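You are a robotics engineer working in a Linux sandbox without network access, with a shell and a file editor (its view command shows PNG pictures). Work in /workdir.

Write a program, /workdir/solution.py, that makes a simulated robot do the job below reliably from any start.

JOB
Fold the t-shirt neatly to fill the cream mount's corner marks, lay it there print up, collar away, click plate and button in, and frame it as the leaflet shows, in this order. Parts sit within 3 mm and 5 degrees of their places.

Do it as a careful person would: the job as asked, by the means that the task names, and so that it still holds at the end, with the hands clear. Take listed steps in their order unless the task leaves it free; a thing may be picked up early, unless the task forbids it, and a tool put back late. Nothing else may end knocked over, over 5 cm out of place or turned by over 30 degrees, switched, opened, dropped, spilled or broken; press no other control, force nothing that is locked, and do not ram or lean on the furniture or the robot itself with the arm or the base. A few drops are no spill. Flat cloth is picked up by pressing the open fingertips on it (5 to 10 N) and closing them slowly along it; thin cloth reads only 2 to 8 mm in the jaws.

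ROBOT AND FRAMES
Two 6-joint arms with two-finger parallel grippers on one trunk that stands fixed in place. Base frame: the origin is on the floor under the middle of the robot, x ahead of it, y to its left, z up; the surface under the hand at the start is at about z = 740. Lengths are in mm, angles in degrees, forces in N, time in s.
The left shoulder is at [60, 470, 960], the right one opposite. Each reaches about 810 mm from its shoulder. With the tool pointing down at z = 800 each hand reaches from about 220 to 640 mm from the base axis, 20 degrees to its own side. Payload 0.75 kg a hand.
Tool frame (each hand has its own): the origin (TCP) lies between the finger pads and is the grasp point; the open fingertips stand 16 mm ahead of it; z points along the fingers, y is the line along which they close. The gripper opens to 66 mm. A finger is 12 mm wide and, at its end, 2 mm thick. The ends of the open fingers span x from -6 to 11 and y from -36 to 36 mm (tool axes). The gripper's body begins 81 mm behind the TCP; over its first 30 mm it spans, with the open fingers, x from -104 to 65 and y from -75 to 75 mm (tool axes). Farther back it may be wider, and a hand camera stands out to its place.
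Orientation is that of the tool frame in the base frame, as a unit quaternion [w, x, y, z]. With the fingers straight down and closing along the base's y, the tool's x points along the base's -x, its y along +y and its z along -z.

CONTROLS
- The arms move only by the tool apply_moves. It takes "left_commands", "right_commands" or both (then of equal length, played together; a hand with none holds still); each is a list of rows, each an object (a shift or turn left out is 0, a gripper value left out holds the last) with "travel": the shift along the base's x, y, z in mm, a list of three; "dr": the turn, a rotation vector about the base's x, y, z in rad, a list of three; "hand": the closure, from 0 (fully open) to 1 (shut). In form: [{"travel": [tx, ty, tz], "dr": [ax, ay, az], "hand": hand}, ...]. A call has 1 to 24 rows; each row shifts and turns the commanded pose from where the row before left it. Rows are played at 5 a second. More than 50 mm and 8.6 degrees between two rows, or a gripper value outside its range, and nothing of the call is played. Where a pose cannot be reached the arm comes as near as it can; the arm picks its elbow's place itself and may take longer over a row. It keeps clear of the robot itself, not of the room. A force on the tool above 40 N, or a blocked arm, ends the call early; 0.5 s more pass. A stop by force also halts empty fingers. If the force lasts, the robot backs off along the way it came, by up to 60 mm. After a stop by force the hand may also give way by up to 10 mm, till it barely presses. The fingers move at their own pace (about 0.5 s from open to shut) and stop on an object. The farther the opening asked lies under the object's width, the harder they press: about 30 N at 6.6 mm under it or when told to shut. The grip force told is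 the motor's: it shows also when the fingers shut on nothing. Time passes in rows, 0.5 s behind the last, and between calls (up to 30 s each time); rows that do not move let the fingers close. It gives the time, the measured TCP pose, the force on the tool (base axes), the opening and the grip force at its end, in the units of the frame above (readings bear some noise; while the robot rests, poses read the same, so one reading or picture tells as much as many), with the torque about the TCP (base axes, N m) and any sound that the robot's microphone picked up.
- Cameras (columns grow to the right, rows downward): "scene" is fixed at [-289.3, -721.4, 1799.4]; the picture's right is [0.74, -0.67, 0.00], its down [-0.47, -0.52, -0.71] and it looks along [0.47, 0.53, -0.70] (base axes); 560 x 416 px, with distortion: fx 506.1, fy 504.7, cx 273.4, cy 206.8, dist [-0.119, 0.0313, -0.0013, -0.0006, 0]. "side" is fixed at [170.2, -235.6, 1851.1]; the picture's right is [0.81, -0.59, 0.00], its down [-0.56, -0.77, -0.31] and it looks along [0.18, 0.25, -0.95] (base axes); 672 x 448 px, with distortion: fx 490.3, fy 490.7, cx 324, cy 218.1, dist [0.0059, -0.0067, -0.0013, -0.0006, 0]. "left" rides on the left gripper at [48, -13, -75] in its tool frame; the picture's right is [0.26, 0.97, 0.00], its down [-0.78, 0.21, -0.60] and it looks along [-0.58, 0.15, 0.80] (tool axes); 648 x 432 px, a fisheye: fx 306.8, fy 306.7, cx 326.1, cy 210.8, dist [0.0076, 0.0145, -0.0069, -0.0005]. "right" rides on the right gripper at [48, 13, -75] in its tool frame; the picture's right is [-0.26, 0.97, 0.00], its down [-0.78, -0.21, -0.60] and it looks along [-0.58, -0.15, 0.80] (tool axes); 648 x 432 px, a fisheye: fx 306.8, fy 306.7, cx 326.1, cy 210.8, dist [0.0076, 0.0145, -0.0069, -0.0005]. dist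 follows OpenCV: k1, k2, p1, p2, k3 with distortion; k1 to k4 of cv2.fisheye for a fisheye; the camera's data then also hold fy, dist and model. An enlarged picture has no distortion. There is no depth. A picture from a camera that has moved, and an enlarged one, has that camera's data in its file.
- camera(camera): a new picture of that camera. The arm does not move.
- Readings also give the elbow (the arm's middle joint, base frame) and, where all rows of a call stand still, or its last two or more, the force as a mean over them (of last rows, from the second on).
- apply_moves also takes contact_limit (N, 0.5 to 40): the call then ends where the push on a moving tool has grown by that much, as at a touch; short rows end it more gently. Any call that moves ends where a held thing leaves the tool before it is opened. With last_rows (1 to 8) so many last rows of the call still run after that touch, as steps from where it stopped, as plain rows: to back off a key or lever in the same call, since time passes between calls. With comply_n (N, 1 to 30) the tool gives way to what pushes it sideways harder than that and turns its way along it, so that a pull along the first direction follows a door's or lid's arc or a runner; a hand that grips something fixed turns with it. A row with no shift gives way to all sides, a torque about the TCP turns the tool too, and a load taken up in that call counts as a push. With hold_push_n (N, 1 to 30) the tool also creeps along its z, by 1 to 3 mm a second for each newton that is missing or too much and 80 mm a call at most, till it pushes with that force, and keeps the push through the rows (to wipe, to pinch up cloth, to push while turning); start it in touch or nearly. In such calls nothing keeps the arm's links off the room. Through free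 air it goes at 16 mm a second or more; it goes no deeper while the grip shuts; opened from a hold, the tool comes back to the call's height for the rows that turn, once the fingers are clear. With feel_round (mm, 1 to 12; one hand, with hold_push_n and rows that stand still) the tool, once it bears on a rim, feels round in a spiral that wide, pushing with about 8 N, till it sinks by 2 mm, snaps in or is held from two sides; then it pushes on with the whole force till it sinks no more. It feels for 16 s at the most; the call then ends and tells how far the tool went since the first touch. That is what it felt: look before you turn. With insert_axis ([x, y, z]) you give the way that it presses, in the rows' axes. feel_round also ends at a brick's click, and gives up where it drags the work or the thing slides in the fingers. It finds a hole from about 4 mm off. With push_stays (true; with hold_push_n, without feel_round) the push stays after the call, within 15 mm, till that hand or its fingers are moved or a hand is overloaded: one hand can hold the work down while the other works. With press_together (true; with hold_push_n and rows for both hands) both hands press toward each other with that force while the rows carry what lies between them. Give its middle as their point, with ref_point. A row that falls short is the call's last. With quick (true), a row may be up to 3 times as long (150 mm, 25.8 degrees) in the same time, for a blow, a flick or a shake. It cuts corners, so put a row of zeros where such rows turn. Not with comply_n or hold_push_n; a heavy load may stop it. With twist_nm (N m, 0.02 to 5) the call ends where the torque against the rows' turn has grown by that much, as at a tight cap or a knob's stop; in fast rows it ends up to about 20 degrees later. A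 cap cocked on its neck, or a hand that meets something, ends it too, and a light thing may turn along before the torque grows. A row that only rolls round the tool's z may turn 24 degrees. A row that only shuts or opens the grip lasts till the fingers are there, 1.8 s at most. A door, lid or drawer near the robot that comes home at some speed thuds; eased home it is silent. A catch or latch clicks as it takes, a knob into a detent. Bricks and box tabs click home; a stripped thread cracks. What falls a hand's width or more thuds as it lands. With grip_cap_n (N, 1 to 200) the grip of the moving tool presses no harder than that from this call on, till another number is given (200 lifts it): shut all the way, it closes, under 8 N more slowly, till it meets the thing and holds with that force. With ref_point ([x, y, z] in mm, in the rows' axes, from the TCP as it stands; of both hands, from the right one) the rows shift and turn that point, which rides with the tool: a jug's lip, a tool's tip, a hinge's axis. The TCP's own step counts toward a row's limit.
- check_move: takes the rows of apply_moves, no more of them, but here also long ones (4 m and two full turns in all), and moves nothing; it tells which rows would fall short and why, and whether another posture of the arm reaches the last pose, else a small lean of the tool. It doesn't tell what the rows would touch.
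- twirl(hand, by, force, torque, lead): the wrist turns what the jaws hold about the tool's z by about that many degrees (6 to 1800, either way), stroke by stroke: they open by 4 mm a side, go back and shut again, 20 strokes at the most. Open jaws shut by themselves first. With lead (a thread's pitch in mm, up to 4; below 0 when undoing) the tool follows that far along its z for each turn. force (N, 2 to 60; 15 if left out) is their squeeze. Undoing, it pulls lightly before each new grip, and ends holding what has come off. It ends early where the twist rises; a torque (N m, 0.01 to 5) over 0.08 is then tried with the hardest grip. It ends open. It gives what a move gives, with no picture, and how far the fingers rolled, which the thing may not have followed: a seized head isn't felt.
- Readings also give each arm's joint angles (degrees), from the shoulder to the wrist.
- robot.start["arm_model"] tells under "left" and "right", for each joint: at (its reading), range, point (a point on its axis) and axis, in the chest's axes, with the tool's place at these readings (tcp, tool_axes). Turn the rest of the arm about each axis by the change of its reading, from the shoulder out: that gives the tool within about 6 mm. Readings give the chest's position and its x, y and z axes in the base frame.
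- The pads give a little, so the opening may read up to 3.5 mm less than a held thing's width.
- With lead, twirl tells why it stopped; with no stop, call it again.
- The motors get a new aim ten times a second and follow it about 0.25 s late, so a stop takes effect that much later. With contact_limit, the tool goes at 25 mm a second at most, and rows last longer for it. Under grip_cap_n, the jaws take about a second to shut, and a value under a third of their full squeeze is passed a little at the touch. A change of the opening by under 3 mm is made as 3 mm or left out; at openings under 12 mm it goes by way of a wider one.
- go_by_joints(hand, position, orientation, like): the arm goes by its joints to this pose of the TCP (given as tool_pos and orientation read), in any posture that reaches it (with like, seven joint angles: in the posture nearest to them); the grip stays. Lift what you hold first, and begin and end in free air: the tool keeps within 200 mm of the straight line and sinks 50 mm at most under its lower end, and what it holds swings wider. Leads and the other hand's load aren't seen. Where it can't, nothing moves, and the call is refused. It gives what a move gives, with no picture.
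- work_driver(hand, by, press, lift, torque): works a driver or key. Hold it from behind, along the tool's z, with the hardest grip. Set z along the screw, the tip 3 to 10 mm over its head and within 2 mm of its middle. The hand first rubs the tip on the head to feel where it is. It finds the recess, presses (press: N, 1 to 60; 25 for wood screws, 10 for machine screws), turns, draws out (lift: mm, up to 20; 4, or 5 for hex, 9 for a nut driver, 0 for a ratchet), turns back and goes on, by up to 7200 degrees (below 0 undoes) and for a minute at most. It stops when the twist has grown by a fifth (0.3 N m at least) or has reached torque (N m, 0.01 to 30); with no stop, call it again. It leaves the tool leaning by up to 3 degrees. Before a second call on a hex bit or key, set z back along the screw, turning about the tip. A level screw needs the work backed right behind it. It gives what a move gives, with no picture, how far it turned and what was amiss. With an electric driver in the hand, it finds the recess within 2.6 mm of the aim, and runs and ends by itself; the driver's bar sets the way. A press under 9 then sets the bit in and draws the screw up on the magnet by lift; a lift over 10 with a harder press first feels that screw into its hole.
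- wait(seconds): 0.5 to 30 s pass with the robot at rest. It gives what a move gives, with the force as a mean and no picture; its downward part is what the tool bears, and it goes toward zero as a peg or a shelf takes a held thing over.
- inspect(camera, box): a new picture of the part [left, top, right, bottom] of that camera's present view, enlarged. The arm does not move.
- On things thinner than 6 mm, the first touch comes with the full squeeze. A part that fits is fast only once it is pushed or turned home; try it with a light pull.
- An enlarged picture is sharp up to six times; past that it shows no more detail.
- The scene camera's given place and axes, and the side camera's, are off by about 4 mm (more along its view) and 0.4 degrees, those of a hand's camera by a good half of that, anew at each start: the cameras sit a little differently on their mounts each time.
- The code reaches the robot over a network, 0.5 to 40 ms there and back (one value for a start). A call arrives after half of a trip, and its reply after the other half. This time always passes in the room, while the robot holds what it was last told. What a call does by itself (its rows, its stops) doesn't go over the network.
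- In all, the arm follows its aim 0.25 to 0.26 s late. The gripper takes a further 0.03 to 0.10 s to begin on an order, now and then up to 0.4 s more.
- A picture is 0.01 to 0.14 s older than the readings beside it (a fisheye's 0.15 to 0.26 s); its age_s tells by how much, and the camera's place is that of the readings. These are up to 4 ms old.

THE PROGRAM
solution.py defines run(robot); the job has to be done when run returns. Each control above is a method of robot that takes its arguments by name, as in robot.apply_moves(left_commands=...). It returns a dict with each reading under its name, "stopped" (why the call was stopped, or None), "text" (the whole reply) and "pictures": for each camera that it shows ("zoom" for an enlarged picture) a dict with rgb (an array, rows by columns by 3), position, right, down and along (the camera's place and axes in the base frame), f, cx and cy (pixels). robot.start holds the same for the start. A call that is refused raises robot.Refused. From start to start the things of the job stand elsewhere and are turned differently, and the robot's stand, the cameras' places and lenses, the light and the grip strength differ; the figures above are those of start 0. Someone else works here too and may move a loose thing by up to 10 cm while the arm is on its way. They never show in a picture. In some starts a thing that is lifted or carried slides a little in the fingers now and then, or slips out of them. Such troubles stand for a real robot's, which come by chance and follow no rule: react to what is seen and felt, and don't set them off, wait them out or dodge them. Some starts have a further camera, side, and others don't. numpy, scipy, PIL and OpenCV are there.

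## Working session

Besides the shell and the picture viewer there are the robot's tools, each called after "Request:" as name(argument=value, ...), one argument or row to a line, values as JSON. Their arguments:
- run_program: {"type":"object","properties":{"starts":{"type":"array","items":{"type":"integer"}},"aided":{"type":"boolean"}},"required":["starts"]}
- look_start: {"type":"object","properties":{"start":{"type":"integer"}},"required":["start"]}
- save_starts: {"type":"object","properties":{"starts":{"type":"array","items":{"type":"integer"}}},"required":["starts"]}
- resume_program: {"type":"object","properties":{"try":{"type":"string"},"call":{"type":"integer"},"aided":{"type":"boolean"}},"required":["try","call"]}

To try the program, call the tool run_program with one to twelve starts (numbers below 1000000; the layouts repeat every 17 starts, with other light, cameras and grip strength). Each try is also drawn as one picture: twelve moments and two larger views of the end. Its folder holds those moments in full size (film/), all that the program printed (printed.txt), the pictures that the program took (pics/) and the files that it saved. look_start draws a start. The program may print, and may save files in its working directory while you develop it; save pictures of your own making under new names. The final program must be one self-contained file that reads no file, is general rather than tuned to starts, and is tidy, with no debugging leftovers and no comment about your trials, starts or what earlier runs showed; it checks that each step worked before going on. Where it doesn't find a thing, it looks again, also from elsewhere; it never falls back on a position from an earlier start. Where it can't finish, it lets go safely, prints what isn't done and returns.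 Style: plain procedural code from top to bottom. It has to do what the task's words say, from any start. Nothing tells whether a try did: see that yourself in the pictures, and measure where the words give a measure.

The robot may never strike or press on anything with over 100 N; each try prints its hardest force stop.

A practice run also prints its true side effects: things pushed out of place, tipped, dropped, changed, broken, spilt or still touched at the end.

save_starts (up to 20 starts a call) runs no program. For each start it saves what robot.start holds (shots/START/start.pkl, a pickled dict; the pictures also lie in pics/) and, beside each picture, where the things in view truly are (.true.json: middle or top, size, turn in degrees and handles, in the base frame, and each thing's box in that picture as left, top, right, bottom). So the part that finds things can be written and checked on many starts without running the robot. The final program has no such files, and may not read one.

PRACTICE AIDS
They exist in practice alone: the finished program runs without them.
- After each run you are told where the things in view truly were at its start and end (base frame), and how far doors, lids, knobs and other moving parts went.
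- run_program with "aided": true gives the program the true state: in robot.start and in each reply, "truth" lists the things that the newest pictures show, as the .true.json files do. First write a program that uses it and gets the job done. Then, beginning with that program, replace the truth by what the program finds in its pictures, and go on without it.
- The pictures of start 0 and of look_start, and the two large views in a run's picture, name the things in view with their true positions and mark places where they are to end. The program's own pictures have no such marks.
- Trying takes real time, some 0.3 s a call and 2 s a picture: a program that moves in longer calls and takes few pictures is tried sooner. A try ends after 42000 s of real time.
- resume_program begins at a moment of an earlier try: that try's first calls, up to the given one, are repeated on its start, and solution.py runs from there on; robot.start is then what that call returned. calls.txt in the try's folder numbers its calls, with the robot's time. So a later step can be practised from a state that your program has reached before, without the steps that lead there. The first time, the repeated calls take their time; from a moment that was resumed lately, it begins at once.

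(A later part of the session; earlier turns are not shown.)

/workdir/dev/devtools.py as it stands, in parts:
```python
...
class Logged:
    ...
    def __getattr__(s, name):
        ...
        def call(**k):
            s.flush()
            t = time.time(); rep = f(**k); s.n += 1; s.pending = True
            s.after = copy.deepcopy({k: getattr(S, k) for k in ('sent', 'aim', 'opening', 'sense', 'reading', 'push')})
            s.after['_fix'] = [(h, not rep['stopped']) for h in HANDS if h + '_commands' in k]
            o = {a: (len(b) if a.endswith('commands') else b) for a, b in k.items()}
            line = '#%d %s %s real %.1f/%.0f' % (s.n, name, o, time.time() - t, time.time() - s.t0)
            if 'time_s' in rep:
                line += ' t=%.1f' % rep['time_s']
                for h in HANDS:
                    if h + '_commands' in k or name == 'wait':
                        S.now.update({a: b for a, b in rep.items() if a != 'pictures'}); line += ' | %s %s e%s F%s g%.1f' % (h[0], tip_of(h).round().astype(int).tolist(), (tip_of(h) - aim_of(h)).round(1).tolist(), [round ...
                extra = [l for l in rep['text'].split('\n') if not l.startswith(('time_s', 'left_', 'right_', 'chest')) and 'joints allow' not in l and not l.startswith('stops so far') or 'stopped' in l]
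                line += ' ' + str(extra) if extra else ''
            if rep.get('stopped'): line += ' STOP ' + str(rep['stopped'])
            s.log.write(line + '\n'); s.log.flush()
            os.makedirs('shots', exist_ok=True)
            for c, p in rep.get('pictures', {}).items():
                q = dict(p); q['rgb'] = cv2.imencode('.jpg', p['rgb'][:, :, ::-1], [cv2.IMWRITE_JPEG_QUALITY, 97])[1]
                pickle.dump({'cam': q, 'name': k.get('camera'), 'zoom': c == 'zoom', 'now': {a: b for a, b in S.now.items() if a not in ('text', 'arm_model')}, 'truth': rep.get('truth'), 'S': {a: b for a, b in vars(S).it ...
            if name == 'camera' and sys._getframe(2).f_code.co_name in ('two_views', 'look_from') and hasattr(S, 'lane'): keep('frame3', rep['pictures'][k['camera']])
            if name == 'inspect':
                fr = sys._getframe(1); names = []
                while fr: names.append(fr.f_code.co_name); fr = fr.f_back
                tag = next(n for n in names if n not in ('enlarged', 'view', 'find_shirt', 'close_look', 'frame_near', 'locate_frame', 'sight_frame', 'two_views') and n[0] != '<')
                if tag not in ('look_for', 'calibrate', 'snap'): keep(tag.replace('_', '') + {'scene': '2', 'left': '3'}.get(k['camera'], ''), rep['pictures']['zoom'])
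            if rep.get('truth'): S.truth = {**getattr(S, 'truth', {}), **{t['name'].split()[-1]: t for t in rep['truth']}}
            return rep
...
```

Request:
run_program(
  starts=[515,517,524,527,528,529,530,531,532,533,534,535],
)

```text
start 515: the program ran to its end; ended at 1052 s after 796 calls; force stops 0; side effects: none; picture: runs/075_start515/film.png
truly, at the start (base frame, mm): yellow baby t-shirt middle [470.0, -33.0, 763.0], its own corners (two of the hem, then the upper outer ends) [[535.0, -68.0, 774.0], [391.0, -110.0, 752.0], [435.0, 62.0, 741.0], [553.0, -45.0, 767.0]], the middle of its top edge [545.0, -64.0, 742.0], 26% lying open; open box frame middle [450.0, 294.0, 764.0], turned 5.0 degrees; keepsake plate middle [409.0, -146.0, 747.0], turned -103.0 degrees; keepsake button middle [318.0, -327.0, 748.0], turned 86.0 degrees; peg holder middle [283.0, -303.0, 744.0], turned -90.0 degrees
truly, at the end (base frame, mm): yellow baby t-shirt middle [447.0, -297.0, 762.0], its own corners (two of the hem, then the upper outer ends) [[518.0, -290.0, 760.0], [512.0, -309.0, 761.0], [456.0, -334.0, 759.0], [449.0, -235.0, 756.0]], the middle of its top edge [537.0, -300.0, 751.0], 26% lying open; open box frame middle [459.0, -297.0, 764.0], turned -90.0 degrees; keepsake plate middle [341.0, -298.0, 750.0], turned -90.0 degrees; keepsake button middle [579.0, -298.0, 751.0], turned -97.0 degrees
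Done.

start 517: the program ran to its end; ended at 487 s after 356 calls; force stops 0; side effects: none; picture: runs/075_start517/film.png
truly, at the start (base frame, mm): yellow baby t-shirt middle [507.0, -26.0, 763.0], its own corners (two of the hem, then the upper outer ends) [[551.0, -85.0, 775.0], [403.0, -55.0, 742.0], [513.0, 71.0, 741.0], [574.0, -73.0, 767.0]], the middle of its top edge [562.0, -85.0, 742.0], 25% lying open; open box frame middle [484.0, 310.0, 764.0], turned -67.0 degrees; keepsake plate middle [329.0, -140.0, 748.0], turned -120.0 degrees; keepsake button middle [292.0, -430.0, 748.0], turned 155.0 degrees; peg holder middle [283.0, -303.0, 744.0], turned -90.0 degrees
truly, at the end (base frame, mm): yellow baby t-shirt middle [451.0, -297.0, 762.0], its own corners (two of the hem, then the upper outer ends) [[534.0, -278.0, 760.0], [526.0, -294.0, 761.0], [451.0, -329.0, 762.0], [454.0, -252.0, 759.0]], the middle of its top edge [533.0, -298.0, 761.0], 25% lying open; open box frame middle [459.0, -299.0, 764.0], turned -90.0 degrees; keepsake plate middle [341.0, -298.0, 750.0], turned -90.0 degrees; keepsake button middle [579.0, -298.0, 751.0], turned -136.0 degrees
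Done.

start 524: the program ran to its end; ended at 1118 s after 781 calls; force stops 0; side effects: none; picture: runs/075_start524/film.png
truly, at the start (base frame, mm): yellow baby t-shirt middle [555.0, -116.0, 763.0], its own corners (two of the hem, then the upper outer ends) [[609.0, -166.0, 775.0], [458.0, -164.0, 742.0], [543.0, -19.0, 741.0], [629.0, -149.0, 767.0]], the middle of its top edge [620.0, -163.0, 742.0], 25% lying open; open box frame middle [553.0, 200.0, 764.0], turned -2.0 degrees; keepsake plate middle [393.0, -148.0, 748.0], turned 61.0 degrees; keepsake button middle [359.0, -270.0, 748.0], turned 39.0 degrees; peg holder middle [383.0, -403.0, 744.0], turned -90.0 degrees
truly, at the end (base frame, mm): yellow baby t-shirt middle [552.0, -398.0, 763.0], its own corners (two of the hem, then the upper outer ends) [[630.0, -368.0, 757.0], [635.0, -406.0, 758.0], [546.0, -436.0, 760.0], [563.0, -356.0, 758.0]], the middle of its top edge [627.0, -399.0, 763.0], 24% lying open; open box frame middle [559.0, -398.0, 764.0], turned -90.0 degrees; keepsake plate middle [441.0, -398.0, 750.0], turned -90.0 degrees; keepsake button middle [679.0, -398.0, 751.0], turned -38.0 degrees
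Done.

start 527: the program ran to its end; ended at 462 s after 318 calls; force stops 0; side effects: none; picture: runs/075_start527/film.png
truly, at the start (base frame, mm): yellow baby t-shirt middle [451.0, 34.0, 763.0], its own corners (two of the hem, then the upper outer ends) [[493.0, -27.0, 775.0], [345.0, 8.0, 742.0], [461.0, 130.0, 741.0], [516.0, -16.0, 767.0]], the middle of its top edge [504.0, -27.0, 742.0], 25% lying open; open box frame middle [418.0, 362.0, 764.0], turned -8.0 degrees; keepsake plate middle [308.0, -364.0, 749.0], turned -121.0 degrees; keepsake button middle [310.0, -100.0, 748.0], turned 101.0 degrees; peg holder middle [233.0, -253.0, 744.0], turned -90.0 degrees
truly, at the end (base frame, mm): yellow baby t-shirt middle [403.0, -250.0, 763.0], its own corners (two of the hem, then the upper outer ends) [[499.0, -232.0, 761.0], [481.0, -263.0, 763.0], [417.0, -278.0, 759.0], [404.0, -201.0, 758.0]], the middle of its top edge [479.0, -248.0, 763.0], 26% lying open; open box frame middle [410.0, -249.0, 764.0], turned -90.0 degrees; keepsake plate middle [291.0, -248.0, 750.0], turned -90.0 degrees; keepsake button middle [529.0, -248.0, 751.0], turned 71.0 degrees
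Done.

start 528: the program ran to its end; ended at 617 s after 443 calls; force stops 0; side effects: none; picture: runs/075_start528/film.png
truly, at the start (base frame, mm): yellow baby t-shirt middle [513.0, 73.0, 763.0], its own corners (two of the hem, then the upper outer ends) [[569.0, 24.0, 775.0], [417.0, 22.0, 742.0], [499.0, 168.0, 741.0], [588.0, 41.0, 767.0]], the middle of its top edge [579.0, 28.0, 742.0], 25% lying open; open box frame middle [546.0, 376.0, 764.0], turned -80.0 degrees; keepsake plate middle [593.0, -114.0, 748.0], turned -100.0 degrees; keepsake button middle [363.0, -365.0, 748.0], turned 170.0 degrees; peg holder middle [333.0, -253.0, 744.0], turned -90.0 degrees
truly, at the end (base frame, mm): yellow baby t-shirt middle [501.0, -251.0, 762.0], its own corners (two of the hem, then the upper outer ends) [[588.0, -238.0, 760.0], [586.0, -279.0, 758.0], [511.0, -286.0, 758.0], [496.0, -204.0, 767.0]], the middle of its top edge [577.0, -248.0, 759.0], 26% lying open; open box frame middle [510.0, -247.0, 764.0], turned -90.0 degrees; keepsake plate middle [391.0, -248.0, 750.0], turned -90.0 degrees; keepsake button middle [629.0, -248.0, 751.0], turned 172.0 degrees
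Done.

start 529: the program ran to its end; ended at 504 s after 370 calls; force stops 0; side effects: none; picture: runs/075_start529/film.png
truly, at the start (base frame, mm): yellow baby t-shirt middle [536.0, 29.0, 763.0], its own corners (two of the hem, then the upper outer ends) [[577.0, -32.0, 775.0], [430.0, 4.0, 742.0], [546.0, 125.0, 741.0], [601.0, -21.0, 767.0]], the middle of its top edge [589.0, -32.0, 742.0], 25% lying open; open box frame middle [466.0, 253.0, 764.0], turned -93.0 degrees; keepsake plate middle [317.0, -222.0, 748.0], turned 51.0 degrees; keepsake button middle [371.0, -127.0, 748.0], turned -29.0 degrees; peg holder middle [333.0, -352.0, 744.0], turned -90.0 degrees
truly, at the end (base frame, mm): yellow baby t-shirt middle [500.0, -348.0, 763.0], its own corners (two of the hem, then the upper outer ends) [[581.0, -333.0, 765.0], [577.0, -362.0, 763.0], [506.0, -397.0, 758.0], [494.0, -313.0, 758.0]], the middle of its top edge [584.0, -355.0, 767.0], 24% lying open; open box frame middle [511.0, -347.0, 764.0], turned -90.0 degrees; keepsake plate middle [391.0, -347.0, 750.0], turned -90.0 degrees; keepsake button middle [629.0, -347.0, 751.0], turned -65.0 degrees
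Done.

start 530: the program ran to its end; ended at 645 s after 513 calls; force stops 0; side effects: none; picture: runs/075_start530/film.png
truly, at the start (base frame, mm): yellow baby t-shirt middle [463.0, 123.0, 763.0], its own corners (two of the hem, then the upper outer ends) [[519.0, 74.0, 775.0], [367.0, 72.0, 742.0], [449.0, 218.0, 741.0], [538.0, 91.0, 767.0]], the middle of its top edge [529.0, 78.0, 742.0], 25% lying open; open box frame middle [541.0, 405.0, 764.0], turned -4.0 degrees; keepsake plate middle [396.0, -79.0, 749.0], turned 90.0 degrees; keepsake button middle [275.0, -337.0, 748.0], turned -88.0 degrees; peg holder middle [283.0, -203.0, 744.0], turned -90.0 degrees
truly, at the end (base frame, mm): yellow baby t-shirt middle [453.0, -190.0, 764.0], its own corners (two of the hem, then the upper outer ends) [[534.0, -181.0, 760.0], [526.0, -234.0, 761.0], [457.0, -218.0, 760.0], [462.0, -135.0, 758.0]], the middle of its top edge [536.0, -207.0, 765.0], 24% lying open; open box frame middle [460.0, -196.0, 764.0], turned -90.0 degrees; keepsake plate middle [341.0, -198.0, 750.0], turned -90.0 degrees; keepsake button middle [579.0, -198.0, 751.0], turned -33.0 degrees
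Not done: set the frame (the frame does not sit round the mount).

start 531: the program ran to its end; ended at 554 s after 402 calls; force stops 0; side effects: none; picture: runs/075_start531/film.png
truly, at the start (base frame, mm): yellow baby t-shirt middle [513.0, -127.0, 763.0], its own corners (two of the hem, then the upper outer ends) [[569.0, -176.0, 775.0], [417.0, -178.0, 742.0], [499.0, -32.0, 741.0], [588.0, -159.0, 767.0]], the middle of its top edge [579.0, -172.0, 742.0], 25% lying open; open box frame middle [529.0, 120.0, 764.0], turned 92.0 degrees; keepsake plate middle [473.0, -260.0, 748.0], turned -100.0 degrees; keepsake button middle [317.0, -188.0, 748.0], turned -140.0 degrees; peg holder middle [333.0, -453.0, 744.0], turned -90.0 degrees; leaflet middle [793.0, -271.0, 873.0], turned -79.0 degrees
truly, at the end (base frame, mm): yellow baby t-shirt middle [506.0, -436.0, 763.0], its own corners (two of the hem, then the upper outer ends) [[581.0, -438.0, 765.0], [585.0, -449.0, 762.0], [512.0, -446.0, 757.0], [519.0, -384.0, 761.0]], the middle of its top edge [573.0, -438.0, 770.0], 25% lying open; open box frame middle [510.0, -447.0, 764.0], turned 90.0 degrees; keepsake plate middle [391.0, -448.0, 750.0], turned -90.0 degrees; keepsake button middle [629.0, -448.0, 751.0], turned 174.0 degrees
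Done.

start 532: the program ran to its end; ended at 771 s after 602 calls; force stops 0; side effects: none; picture: runs/075_start532/film.png
truly, at the start (base frame, mm): yellow baby t-shirt middle [470.0, -33.0, 763.0], its own corners (two of the hem, then the upper outer ends) [[535.0, -68.0, 774.0], [391.0, -110.0, 752.0], [435.0, 62.0, 741.0], [553.0, -45.0, 767.0]], the middle of its top edge [545.0, -64.0, 742.0], 26% lying open; open box frame middle [450.0, 294.0, 764.0], turned 5.0 degrees; keepsake plate middle [409.0, -146.0, 747.0], turned -103.0 degrees; keepsake button middle [318.0, -327.0, 748.0], turned 86.0 degrees; peg holder middle [283.0, -303.0, 744.0], turned -90.0 degrees; leaflet middle [706.0, 1.0, 873.0], turned -92.0 degrees
truly, at the end (base frame, mm): yellow baby t-shirt middle [455.0, -298.0, 763.0], its own corners (two of the hem, then the upper outer ends) [[543.0, -291.0, 756.0], [516.0, -347.0, 766.0], [466.0, -346.0, 760.0], [466.0, -285.0, 761.0]], the middle of its top edge [540.0, -294.0, 761.0], 25% lying open; open box frame middle [459.0, -299.0, 764.0], turned -90.0 degrees; keepsake plate middle [341.0, -298.0, 750.0], turned -90.0 degrees; keepsake button middle [579.0, -298.0, 751.0], turned -94.0 degrees
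Done.

start 533: the program ran to its end; ended at 1812 s after 1242 calls; force stops 0; side effects: none; picture: runs/075_start533/film.png
truly, at the start (base frame, mm): yellow baby t-shirt middle [481.0, -27.0, 763.0], its own corners (two of the hem, then the upper outer ends) [[542.0, -68.0, 775.0], [392.0, -89.0, 742.0], [454.0, 67.0, 741.0], [559.0, -48.0, 767.0]], the middle of its top edge [552.0, -63.0, 742.0], 25% lying open; open box frame middle [407.0, 307.0, 764.0], turned 6.0 degrees; keepsake plate middle [336.0, -92.0, 748.0], turned -62.0 degrees; keepsake button middle [340.0, -168.0, 748.0], turned 50.0 degrees; peg holder middle [283.0, -303.0, 744.0], turned -90.0 degrees; leaflet middle [706.0, -6.0, 873.0], turned -88.0 degrees
truly, at the end (base frame, mm): yellow baby t-shirt middle [452.0, -304.0, 762.0], its own corners (two of the hem, then the upper outer ends) [[533.0, -295.0, 761.0], [518.0, -330.0, 767.0], [468.0, -335.0, 761.0], [474.0, -296.0, 761.0]], the middle of its top edge [528.0, -299.0, 760.0], 28% lying open; open box frame middle [459.0, -299.0, 764.0], turned 90.0 degrees; keepsake plate middle [341.0, -298.0, 750.0], turned -90.0 degrees; keepsake button middle [579.0, -298.0, 751.0], turned 42.0 degrees
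Done.

start 534: the program ran to its end; ended at 486 s after 344 calls; force stops 0; side effects: none; picture: runs/075_start534/film.png
truly, at the start (base frame, mm): yellow baby t-shirt middle [507.0, -26.0, 763.0], its own corners (two of the hem, then the upper outer ends) [[551.0, -85.0, 775.0], [403.0, -55.0, 742.0], [513.0, 71.0, 741.0], [574.0, -73.0, 767.0]], the middle of its top edge [562.0, -85.0, 742.0], 25% lying open; open box frame middle [484.0, 310.0, 764.0], turned -67.0 degrees; keepsake plate middle [329.0, -140.0, 748.0], turned -120.0 degrees; keepsake button middle [292.0, -430.0, 748.0], turned 155.0 degrees; peg holder middle [283.0, -303.0, 744.0], turned -90.0 degrees
truly, at the end (base frame, mm): yellow baby t-shirt middle [454.0, -293.0, 762.0], its own corners (two of the hem, then the upper outer ends) [[538.0, -281.0, 760.0], [531.0, -302.0, 758.0], [463.0, -326.0, 758.0], [456.0, -231.0, 760.0]], the middle of its top edge [534.0, -290.0, 760.0], 25% lying open; open box frame middle [459.0, -299.0, 764.0], turned -90.0 degrees; keepsake plate middle [341.0, -298.0, 750.0], turned -90.0 degrees; keepsake button middle [579.0, -298.0, 751.0], turned -136.0 degrees
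Done.

start 535: the program ran to its end; ended at 564 s after 292 calls; force stops 0; side effects: none; picture: runs/075_start535/film.png
truly, at the start (base frame, mm): yellow baby t-shirt middle [471.0, -216.0, 763.0], its own corners (two of the hem, then the upper outer ends) [[535.0, -253.0, 774.0], [386.0, -289.0, 745.0], [438.0, -122.0, 741.0], [553.0, -231.0, 767.0]], the middle of its top edge [545.0, -250.0, 742.0], 26% lying open; open box frame middle [428.0, 134.0, 764.0], turned 101.0 degrees; keepsake plate middle [401.0, -323.0, 748.0], turned 39.0 degrees; keepsake button middle [318.0, -117.0, 748.0], turned 48.0 degrees; peg holder middle [283.0, -503.0, 744.0], turned -90.0 degrees
truly, at the end (base frame, mm): yellow baby t-shirt middle [398.0, -56.0, 756.0], its own corners (two of the hem, then the upper outer ends) [[314.0, -189.0, 745.0], [335.0, -78.0, 747.0], [487.0, 34.0, 741.0], [381.0, -21.0, 741.0]], the middle of its top edge [522.0, -45.0, 747.0], 39% lying open; open box frame middle [432.0, 232.0, 764.0], turned 90.0 degrees; keepsake plate middle [420.0, -756.0, 748.0], turned -39.0 degrees; keepsake button middle [503.0, -678.0, 749.0], turned -32.0 degrees; peg holder middle [283.0, -503.0, 744.0], turned -90.0 degrees
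Not done: fold the shirt, lay it on the mount, click the plate in, click the button in, set the frame (the shirt could not be spread out).
```

```bash
cd /workdir; W=200 tools/g 75 '^(walls|sits|MISSEAT|DROPPED|down \[[^]]*\] \[)'
```

```text
== 075_start515
down [ 1.1 -0.7 41.1] [-0.1 -0.6 -0. ]
walls [-1.6 -1.4 -0.9 -0.8]
sits True (([ 0.9, 0.7, 40.1]), 0.2, 0.2)
MISSEAT [-3.9 3.9 0. ] (([-1.1, 0.7, 40.1]), 0.3, -0.1)
walls [-1.5 -1.7 -0.8 -0.8]
sits True
MISSEAT after (([-1.1, 0.6, 40.1]), 0.3, -0.1)
Done.
== 075_start517
down [ 0.1 1. 42.3] [ 0.3 -0.2 -0.1]
walls [-0.3 -0.9 -0.6 -0.5]
sits True (([ 0.2, 1.6, 43.4]), 0.3, 0.1)
MISSEAT [-3.9 -3.9 0. ] (([-2.6, -1.1, 43.9]), 0.1, -0.0)
walls [-0.6 -0.7 -0.6 -0.4]
sits True
MISSEAT after (([-2.6, -1. , 44. ]), 0.3, -0.0)
Done.
== 075_start524
down [ 0.1 0.3 41.2] [-0.2 -0.4 0.1]
walls [-0.7 0.1 -0.2 -0.6]
sits True (([ 0.5, 0.6, 42. ]), 0.9, -0.1)
MISSEAT [-5.5 0. 0. ] (([-5.3, -0.4, 46.6]), 1.9, -0.4)
walls [ 4.2 -0.2 -0. -0.3]
sits True
MISSEAT after (([-1.8, -0.3, 41.9]), 0.5, -0.1)
Done.
== 075_start527
down [ 1.5 -0.4 38.9] [ 0. -0.1 -0.1]
walls [-0.6 -0.8 -0.5 -0.2]
sits True (([ 1.5, -0.5, 39.4]), 0.2, 0.0)
MISSEAT [ 3.9 -3.9 0. ] (([ 1.3, -1.7, 39.4]), 0.2, -0.0)
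walls [-0.8 -0.6 -0.6 -0.4]
sits True
MISSEAT after (([ 0.8, -1.7, 39.4]), 0.2, 0.0)
Done.
== 075_start528
down [ 1.2 -0.2 39.5] [ 0.1 -0.4 -0.2]
walls [-0.5 -0.4 -0.4 -0.3]
sits True (([ 1. , 0.3, 39.5]), 0.2, -0.0)
MISSEAT [5.5 0. 0. ] (([ 4.9, -0.5, 44.2]), 1.8, 0.6)
walls [ 4.3 -1. 4.1 -0.5]
walls [-0.7 -0.4 -0.3 -0.3]
sits True
MISSEAT after (([ 0.7, 0.1, 39.6]), 0.2, 0.2)
Done.
== 075_start529
down [-0.2 -0.3 39.3] [-0. -0.4 0.1]
walls [-1.2 -1.2 -0.3 -0.7]
sits True (([ 0.2, -0.3, 39.3]), 0.2, 0.1)
MISSEAT [3.9 3.9 0. ] (([ 1.6, 0.5, 39.3]), 0.2, 0.1)
walls [-1.2 -1.3 -0.5 -0.3]
sits True
MISSEAT after (([ 1.5, 0.3, 39.2]), 0.2, 0.1)
Done.
== 075_start530
down [ 0.8 -0. 41.2] [-0. -0. -0.3]
walls [-3.9 -4.5 -4.6 -3.7]
sits False (([ 0.8, 1.5, 41.2]), 0.2, -0.2)
down [ 0.6 0.4 41.2] [ 0.2 -0.3 0.1]
walls [-3.9 -4.5 -4.5 -3.7]
sits False (([ 1.1, 1.6, 41.1]), 0.2, 0.1)
down [ 2.5 0. 45.7] [ 0.2 -0.6 0.3]
down [ 3.1 0.2 44.8] [ 0.1 -0.6 -0.1]
walls [-4. -4.3 -4.6 -4. ]
sits False (([-0.5, 1.9, 41. ]), 0.2, -0.1)
down [ 0.6 -1. 41.2] [ 0.1 -0.3 -0.1]
walls [-3.6 -4.3 -4.5 -3.8]
sits False (([ 0.7, 0.1, 41. ]), 0.2, 0.3)
down [-0.4 -0.8 41.3] [ 0.1 -0.2 0.1]
walls [-3.8 -4.2 -4.7 -3.8]
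sits False (([-0.4, 1. , 41.1]), 0.3, 0.2)
sits False False
MISSEAT [0. 5.5 0. ] (([-0. , 3.5, 45. ]), 1.9, -0.1)
walls [-3.7 -4.3 -4.5 -3.4]
sits True
MISSEAT after (([-0.2, 1.4, 41.1]), 0.3, -0.0)
Not done: set the frame (the frame does not sit round the mount).
== 075_start531
down [ 0.5 0. 39.4] [ 0.2 -0.1 0. ]
walls [-0.3 0.1 -0.4 -0.7]
sits True (([ 0.7, 1.5, 40.2]), 0.3, -0.0)
MISSEAT [-3.9 3.9 0. ] (([-1.6, 3.9, 43.6]), 0.6, -0.6)
walls [ 8.7 0. -0.3 -0.9]
walls [-0.3 -0.1 -0.3 -1. ]
sits True
MISSEAT after (([-0.5, 0.9, 40.1]), 0.3, -0.2)
Done.
== 075_start532
down [ 0.3 0.2 41.4] [ 0.1 0.1 -0.3]
walls [-0.8 -0.4 -0. -0.3]
sits True (([ 0.4, -0. , 42.1]), 0.6, -0.1)
MISSEAT [-5.5 0. 0. ] (([-1.7, -0.9, 42.1]), 0.8, -0.1)
walls [-0.9 -0.4 -0. -0.1]
sits True
MISSEAT after (([-2.1, -0.8, 41.8]), 0.6, 0.1)
Done.
== 075_start533
down [ 0.9 -0.4 43.1] [-0. -0.3 0. ]
down [ 1.8 -0.6 43.1] [ 0.4 -0.2 -0.1]
walls [3.4 3.2 3.5 3.6]
sits True (([ 0.2, 0.3, 40.2]), 0.6, 0.4)
MISSEAT [-3.9 -3.9 0. ] (([-1.6, -1.9, 40.3]), 1.0, 0.1)
walls [3.4 3.4 3.4 3.5]
sits True
MISSEAT after (([-1.5, -1.8, 40. ]), 0.8, 0.1)
Done.
== 075_start534
down [ 1.3 1.4 45.9] [ 0.1 -0.6 0.1]
down [ 3.4 1.4 41.7] [ 0.1 -0.9 0. ]
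walls [-0.9 -0.9 -1. -0.8]
sits True (([ 0.4, 0.1, 41.2]), 0.1, 0.2)
MISSEAT [-0. -5.5 0. ] (([-0.9, -1.6, 41.1]), 0.2, 0.1)
walls [-0.9 -0.9 -1. -0.9]
sits True
MISSEAT after (([-1.5, -1.7, 41.3]), 0.2, 0.1)
Done.
== 075_start535
Not done: fold the shirt, lay it on the mount, click the plate in, click the button in, set the frame (the shirt could not be spread out).
```

```bash
cd /workdir; cat tools/pk tools/laid; tools/pk 75
```

```text
#!/usr/bin/env python3
# tools/pk RUN [starts]: last look at the packet on the mount, with the marks drawn
exec(open('/workdir/dev/an.py').read())
ims=[]; only=sys.argv[2].split(',') if len(sys.argv)>2 else None
for r in sys.argv[1].split(','):
  for run in runs_of(int(r)):
    s=run.split('start')[1]
    if only and s not in only: continue
    fp=named(run,'findpacket')
    if len(fp)<2: continue
    c=shot(run,fp[-1]); o=S.mount
    im=plan_view(c,o[0]-125,o[0]+125,o[1]-110,o[1]+110,0.6,765,s+' '+c['_name']); ims.append(im)
mont(ims,cols=4,w=ims[0].shape[1])
#!/usr/bin/env python3
# tools/laid RUNS name cols res [starts]: plan views with the true corners
exec(open('/workdir/dev/an.py').read())
ims=[]; res=float(sys.argv[4]); only=sys.argv[5].split(',') if len(sys.argv)>5 else None
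for r in sys.argv[1].split(','):
  for run in runs_of(int(r)):
    if only and run.split('start')[1] not in only: continue
    for n in sorted(sum([named(run,p) for p in sys.argv[2].split(',')],[])):
      c=shot(run,n); x1,y1=S.edge+400,S.lane+220
      im=plan_view(c,S.edge-50,x1,S.lane-220,y1,res,745,run+' %d'%n)
      for t in [x for x in c['_truth'] or [] if 'shirt' in x['name']]:
        for p,col in zip(t['own_corners'],((0,0,255),(255,0,0),(0,0,0),(0,0,0))): cv2.circle(im,(int((y1-p[1])/res),int((x1-p[0])/res)),3,col,-1)
      ims.append(im)
mont(ims,cols=int(sys.argv[3]),w=ims[0].shape[1])Traceback (most recent call last):
  File "/workdir/tools/pk", line 13, in <module>
    mont(ims,cols=4,w=ims[0].shape[1])
                      ~~~^^^
IndexError: list index out of range
```

View /tmp/m.png

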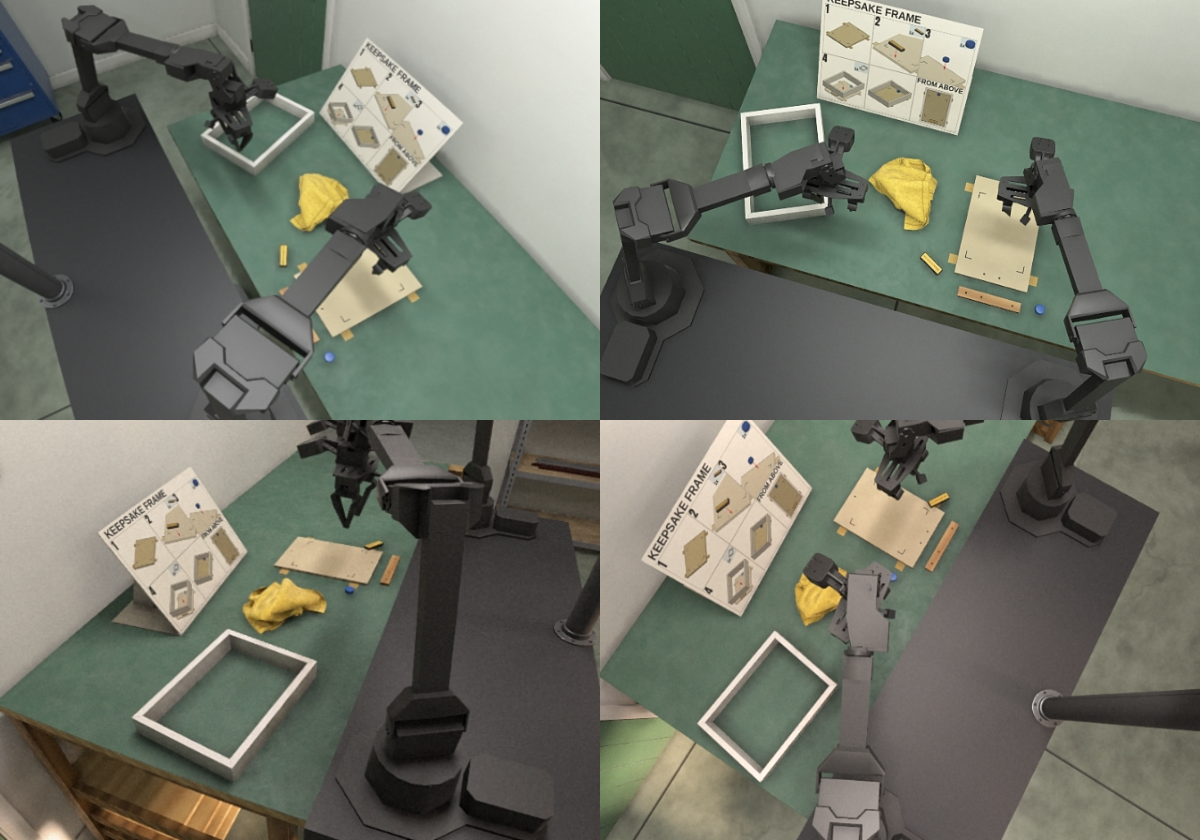

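```bash
cd /workdir; ls runs | tail -14; ls runs/075_start533 | head -20; ls runs/075_start533/shots | wc -l; ls runs/075_start533/v_* | wc -l; ls runs/075_start533/pics | wc -l; df -h /workdir | tail -1; sed -n 1,45p runs/075_start530/log.txt | cut -c1-220
```

```text
073_start527
073_start528
075_start515
075_start517
075_start524
075_start527
075_start528
075_start529
075_start530
075_start531
075_start532
075_start533
075_start534
075_start535
calls.txt
film
film.png
log.txt
pics
printed.txt
shots
solution.py
state
v_026_findframe.png
v_029_takeframe.png
v_031_takeframe.png
v_037_findframe.png
v_043_sightpart.png
v_052_sightheld.png
v_062_sightpart.png
v_069_sightpart.png
v_079_sightfromside3.png
v_082_sightfromside.png
v_093_sightpart.png
169
88
346
/dev/vda        252G  7.8G   74G  10% /
#1 apply_moves {'left_commands': 16, 'right_commands': 16} real 2.0/2 t=3.9 | l [169, 641, 1040] e[-1.0, 0.8, -0.2] F[-2, -4, -5] g66.0 | r [259, -850, 950] e[-1.0, 0.4, 0.3] F[-5, 10, -3] g66.0
#2 camera {'camera': 'side'} real 1.5/4
#3 apply_moves {'right_commands': 16} real 2.1/6 t=7.7 | r [305, -200, 918] e[-0.5, 0.5, -2.0] F[-5, -6, -2] g66.0
#4 wait {'seconds': 0.5} real 1.0/7 t=8.7 | l [169, 642, 1041] e[-0.9, 1.8, 0.5] F[-2, -2, -2] g66.0 | r [306, -199, 918] e[-0.4, 0.7, -1.8] F[-6, -7, -2] g66.0
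#5 camera {'camera': 'right'} real 0.9/8
#6 apply_moves {'right_commands': 11} real 1.8/10 t=11.6 | r [438, -312, 930] e[1.9, -2.1, -0.3] F[-10, -4, -2] g66.0
#7 wait {'seconds': 0.5} real 0.6/10 t=12.6 | l [169, 642, 1041] e[-0.7, 2.0, 0.8] F[-2, 0, -1] g66.0 | r [438, -312, 930] e[2.2, -2.1, -0.2] F[-10, -3, -3] g66.0
#8 camera {'camera': 'right'} real 1.2/12
#9 apply_moves {'right_commands': 22} real 2.6/14 t=17.8 | r [419, 2, 960] e[-0.6, 1.7, -0.2] F[-12, -17, -6] g66.0
#10 wait {'seconds': 0.5} real 0.8/15 t=18.8 | l [170, 642, 1041] e[-0.4, 2.5, 1.2] F[-1, -1, 0] g66.0 | r [419, 2, 960] e[-0.8, 1.6, -0.2] F[-12, -18, -4] g66.0
#11 camera {'camera': 'right'} real 1.1/16
#12 apply_moves {'right_commands': 20} real 2.8/20 t=23.6 | r [259, -850, 951] e[-1.3, -0.0, 0.7] F[-5, 10, -3] g66.0
#13 apply_moves {'left_commands': 16} real 2.2/22 t=27.3 | l [369, 99, 990] e[-1.0, -0.7, -0.1] F[-8, 10, -4] g66.0
#14 wait {'seconds': 0.5} real 0.5/22 t=28.4 | l [369, 99, 990] e[-0.9, -0.8, 0.0] F[-7, 10, -4] g66.0 | r [259, -852, 951] e[-0.7, -1.8, 1.1] F[-5, 9, -2] g66.0
#15 camera {'camera': 'left'} real 1.0/23
#16 apply_moves {'left_commands': 4} real 0.9/24 t=29.9 | l [472, 113, 930] e[1.7, 2.6, -0.4] F[-14, 12, -4] g66.0
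#17 wait {'seconds': 0.5} real 0.8/25 t=30.9 | l [471, 113, 929] e[1.4, 2.7, -0.8] F[-14, 11, -3] g66.0 | r [259, -852, 951] e[-0.6, -2.1, 1.2] F[-3, 7, -2] g66.0
#18 camera {'camera': 'left'} real 0.8/26
#19 apply_moves {'left_commands': 5} real 0.9/27 t=32.6 | l [326, 36, 917] e[-3.5, -3.5, -2.7] F[9, -13, 1] g66.0
#20 wait {'seconds': 0.5} real 0.5/28 t=33.6 | l [326, 37, 917] e[-3.5, -3.4, -2.6] F[9, -13, 0] g66.0 | r [259, -852, 952] e[-0.5, -2.3, 1.5] F[-2, 6, -1] g66.0
#21 camera {'camera': 'left'} real 0.9/29
#22 apply_moves {'left_commands': 17} real 2.1/31 t=37.7 | l [173, 641, 1043] e[3.4, 1.4, 2.5] F[-2, -4, -5] g66.0
#23 inspect {'camera': 'side', 'box': [377, 110, 595, 329]} real 1.3/32
#24 inspect {'camera': 'scene', 'box': [248, 170, 456, 350]} real 0.7/33
#25 camera {'camera': 'side'} real 0.8/34
#26 inspect {'camera': 'side', 'box': [35, 36, 288, 272]} real 1.1/35
#27 inspect {'camera': 'side', 'box': [463, 111, 672, 356]} real 0.7/36
#28 inspect {'camera': 'side', 'box': [254, 102, 497, 345]} real 0.6/37
#29 apply_moves {'right_commands': 20} real 2.8/40 t=43.7 | r [393, -74, 817] e[0.5, 2.7, -1.4] F[-8, -11, 0] g44.9
#30 wait {'seconds': 0.5} real 0.7/41 t=44.7 | l [175, 639, 1042] e[0.1, 1.9, 0.8] F[0, -2, -3] g66.0 | r [394, -73, 817] e[0.6, 2.9, -1.4] F[-9, -11, 0] g44.9
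#31 camera {'camera': 'right'} real 1.0/42
#32 inspect {'camera': 'right', 'box': [221, 0, 419, 183]} real 0.8/42
words 0.48
part plate [-64.7 118.3   6.7] 2 90 
#33 apply_moves {'right_commands': 1} real 0.8/43 t=46.1 | r [390, -76, 794] e[-1.5, 0.0, -1.6] F[1, 2, 4] g33.0
#34 apply_moves {'right_commands': 5} real 0.8/44 t=47.7 | r [394, -77, 768] e[3.2, -0.6, 1.8] F[0, 2, 3] g33.0
#35 apply_moves {'right_commands': 5} real 0.8/45 t=49.2 | r [389, -80, 763] e[-1.9, -3.6, -3.3] F[-6, -6, 2] g33.0
#36 apply_moves {'right_commands': 5} real 1.0/46 t=50.7 | r [392, -74, 768] e[1.1, 2.3, 2.2] F[-2, -1, 3] g33.0
#37 apply_moves {'right_commands': 4} real 0.7/46 t=52.1 | r [392, -75, 746] e[-0.4, -1.2, -1.3] F[0, 1, 4] g33.0
down [-1.  -0.7  1.3] 746.0 [0. 0.]
#38 apply_moves {'right_commands': 5} real 1.0/47 t=53.6 | r [392, -75, 746] e[-0.5, -1.3, -1.7] F[-5, -5, 2] g18.8
#39 apply_moves {'right_commands': 5} real 1.1/49 t=55.1 | r [392, -73, 786] e[-0.1, 1.1, -1.5] F[-1, 0, -6] g18.8
#40 wait {'seconds': 0.5} real 0.9/49 t=56.2 | l [175, 640, 1042] e[0.2, 2.5, 1.7] F[0, -1, -1] g66.0 | r [392, -73, 786] e[0.1, 1.3, -1.1] F[-1, -1, -6] g18.8
#41 camera {'camera': 'right'} real 0.9/50
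#42 inspect {'camera': 'right', 'box': [149, 0, 462, 278]} real 1.1/52
```

```bash
cd /workdir; sed -i "s/'sight_frame', 'two_views')/'sight_frame', 'two_views', 'pictures_of')/" dev/devtools.py; cat >> dev/an.py <<'E'
def before(run,word):
    """shot numbers of the first picture in the run of pictures before each log line that starts with word"""
    out=[]; first=None; prev=False
    for l in open(f'/workdir/runs/{run}/log.txt'):
        if l.startswith('#'):
            pic=' inspect ' in l
            if pic and (not prev or "'side'" in l): first=int(l[1:].split()[0])
            prev=pic
        elif l.startswith(word): out.append(first)
    return out
E
sed -i "s/fp=named(run,'findpacket')/fp=before(run,'packet')/" tools/pk; sed -i "s/named(run,p) for p in/before(run,p) for p in/" tools/laid; tools/pk 75
```

```text
(no output)
```

View /tmp/m.png

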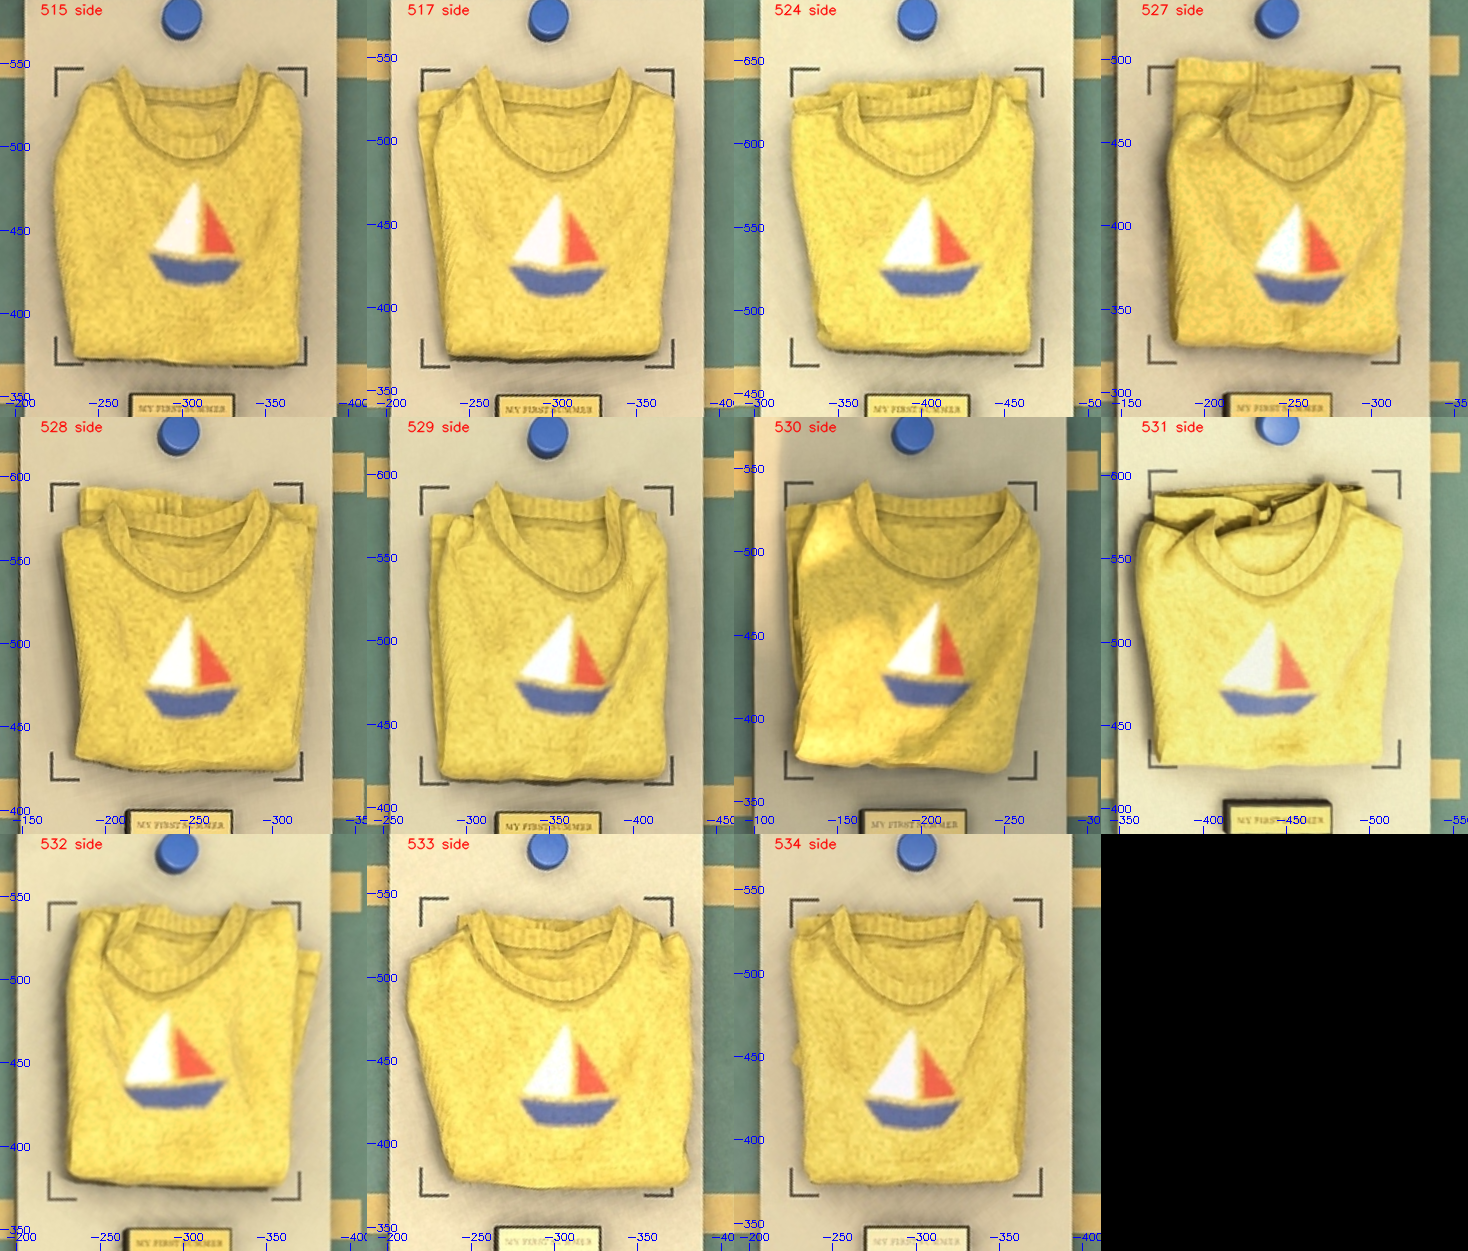

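```bash
cd /workdir; W=150 tools/g 75 '^[a-zA-Z]' 535 | head -90; tools/laid 75 flat 5 1.6 535
```

```text
== 075_start535
frame left [430.2 135.2 788. ] 10.5 0.0
costs 0.4 4.5
part button [-140.6 382. 7.9] 0 0 
down [-1.6 -0.9 1. ] 748.4 [6.5 8.8]
side 11 12 [ 4.9 0.1 -10.3] 12 
stood [ 2.2 -1.2 -1.3] [10.7 -5. ]
costs 0.6 4.0
part button [ 42.5 -181.9 7. ] 0 0 
heap [ 387.4 -286.2 745. ] 75.1 [-1.9 1.6 -5. ] [176. 2. -5.] [2.1 5. ]
pinch [(right, ([ 440.1, -126.2, 741. ]), ([-1.8, -1. , 2.4]), 13, 2.0)]
words 0.4
part plate [-65.4 183.5 5. ] 39 39 
down [-0.3 -1.2 -7.5] 749.6 [ 17.6 -22.6]
stood [-0.2 -1.9 0.5] [ 0.9 -0.7]
words 0.4
part plate [ -39.9 -259.6 6.4] 1 -39 
costs 0.8 3.9
part button [ 43. -182. 6.7] 0 0 
heap [339.6 -58.6 745. ] 73.6 [-19.8 -9.3 -5. ] [183.9 3.4 -5. ] [ 2.9 10.3]
moved 0
pinch [(left, ([360.2, -74.7, 743.4]), ([-3. , 0.1, -0.2]), 7, 5.9)]
scoop 0 [ 2.2 -0.8 0.7] 0.0
scoop 1.0 [-1.9 -0.9 -2.4] 3.6
scoop 0.1 [1.9 0.1 0.6] 0.0
scoop 1.2 [ 1.2 -1. -1.9] 2.0
caught None
CLOSE 20 row 4
flat [169.5 -17.2 745. ] -25.0 46483 [ 43. 84.9 127.5] [[109, 134, 126, 113, 8], [-12, 18, 137, 90, 19]]
pinch [(left, ([284.4, 52.6, 741. ]), ([ 0.7, -3.4, 0.8]), 12, 2.2)]
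ALONE left 2.0 23.9
flat [ 207.7 -143.1 745. ] 12.9 38725 [ 58. 116.2 142.9] [[21, 51, 165, 19, 13], [1, 11, 81, 133, 100]]
pinch [(left, ([324.6, 58.4, 741. ]), ([ 0.2, -3.6, 1.5]), 13, 3.2)]
pinch [(right, ([ 303.7, -111.8, 741. ]), ([2.8, 4.3, 2.4]), 11, 3.2)]
flat [257.7 -68.8 745. ] 1.1 69588 [12.4 38.6 48.2] [[115, 98, 110, 100, 41], [122, 130, 142, 141, 46]]
pinch [(left, ([286.6, 34.4, 741. ]), ([ 1.5, -6. , 1.1]), 11, 6.8)]
pinch [(right, ([ 277.4, -173.9, 741. ]), ([1.8, 1.7, 2.2]), 17, 1.8)]
flat [241.8 -87.6 745. ] 12.4 71522 [11.2 46.8 64.9] [[6, 122, 89, 90, 81], [114, 128, 133, 153, 119]]
pinch [(right, ([ 279.6, -177.8, 741. ]), ([2.2, 4.7, 1.9]), 15, 3.8)]
ALONE right 23.6 2.0
flat [247.2 -74.4 745. ] 6.4 37094 [ 44.1 146.6 168.8] [[50, 79, 78, 85, 76], [121, 122, 41, 16, -53]]
pinch [(left, ([288.7, -34.5, 741. ]), ([ 1.7, -3.2, 0.7]), 12, 4.1)]
pinch [(right, ([ 319.4, -204.9, 741. ]), ([-0.2, 3.3, 3.1]), 15, 4.1)]
flat [252. -68.7 745. ] 0.1 67979 [14.8 45.1 62. ] [[117, 119, 111, 93, 32], [93, 122, 135, 137, 58]]
pinch [(left, ([286. , 35.7, 741. ]), ([-0.8, -1.1, 0.5]), 11, 3.4)]
ALONE left 3.1 23.8
flat [226.2 -51.2 745. ] -11.1 41280 [ 48.1 110.3 140.2] [[135, 139, 75, 36, -26], [53, 83, 102, 111, 86]]
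pinch [(left, ([313.1, 57.9, 741. ]), ([ 2.6, -3.1, 1.4]), 10, 3.8)]
pinch [(right, ([ 288.3, -111.4, 741. ]), ([0.9, 2.3, 2.3]), 15, 3.1)]
pinch [(right, ([ 291.5, -109.3, 743.9]), ([0., 0., 0.]), 1, 5.4)]
flat [231.1 -43.9 745. ] -10.9 68928 [14.4 50.6 65.5] [[96, 116, 129, 118, 90], [-18, 133, 124, 108, 109]]
pinch [(right, ([ 271.4, -174.6, 741. ]), ([2.9, 5.9, 1.7]), 16, 2.9)]
ALONE right 23.6 2.9
flat [ 216.1 -104.7 745. ] 13.4 37006 [ 57.7 117.7 146.6] [[-118, 68, 99, 97, 61], [139, 135, 72, 34, 17]]
pinch [(left, ([324.1, -21.8, 741. ]), ([ 1.2, -2.3, 0.8]), 11, 3.2)]
pinch [(right, ([ 319. , -213.3, 741. ]), ([0.6, 3.2, 1.6]), 13, 2.3)]
FINISHED
Not done: fold the shirt, lay it on the mount, click the plate in, click the button in, set the frame (the shirt could not be spread out).
```

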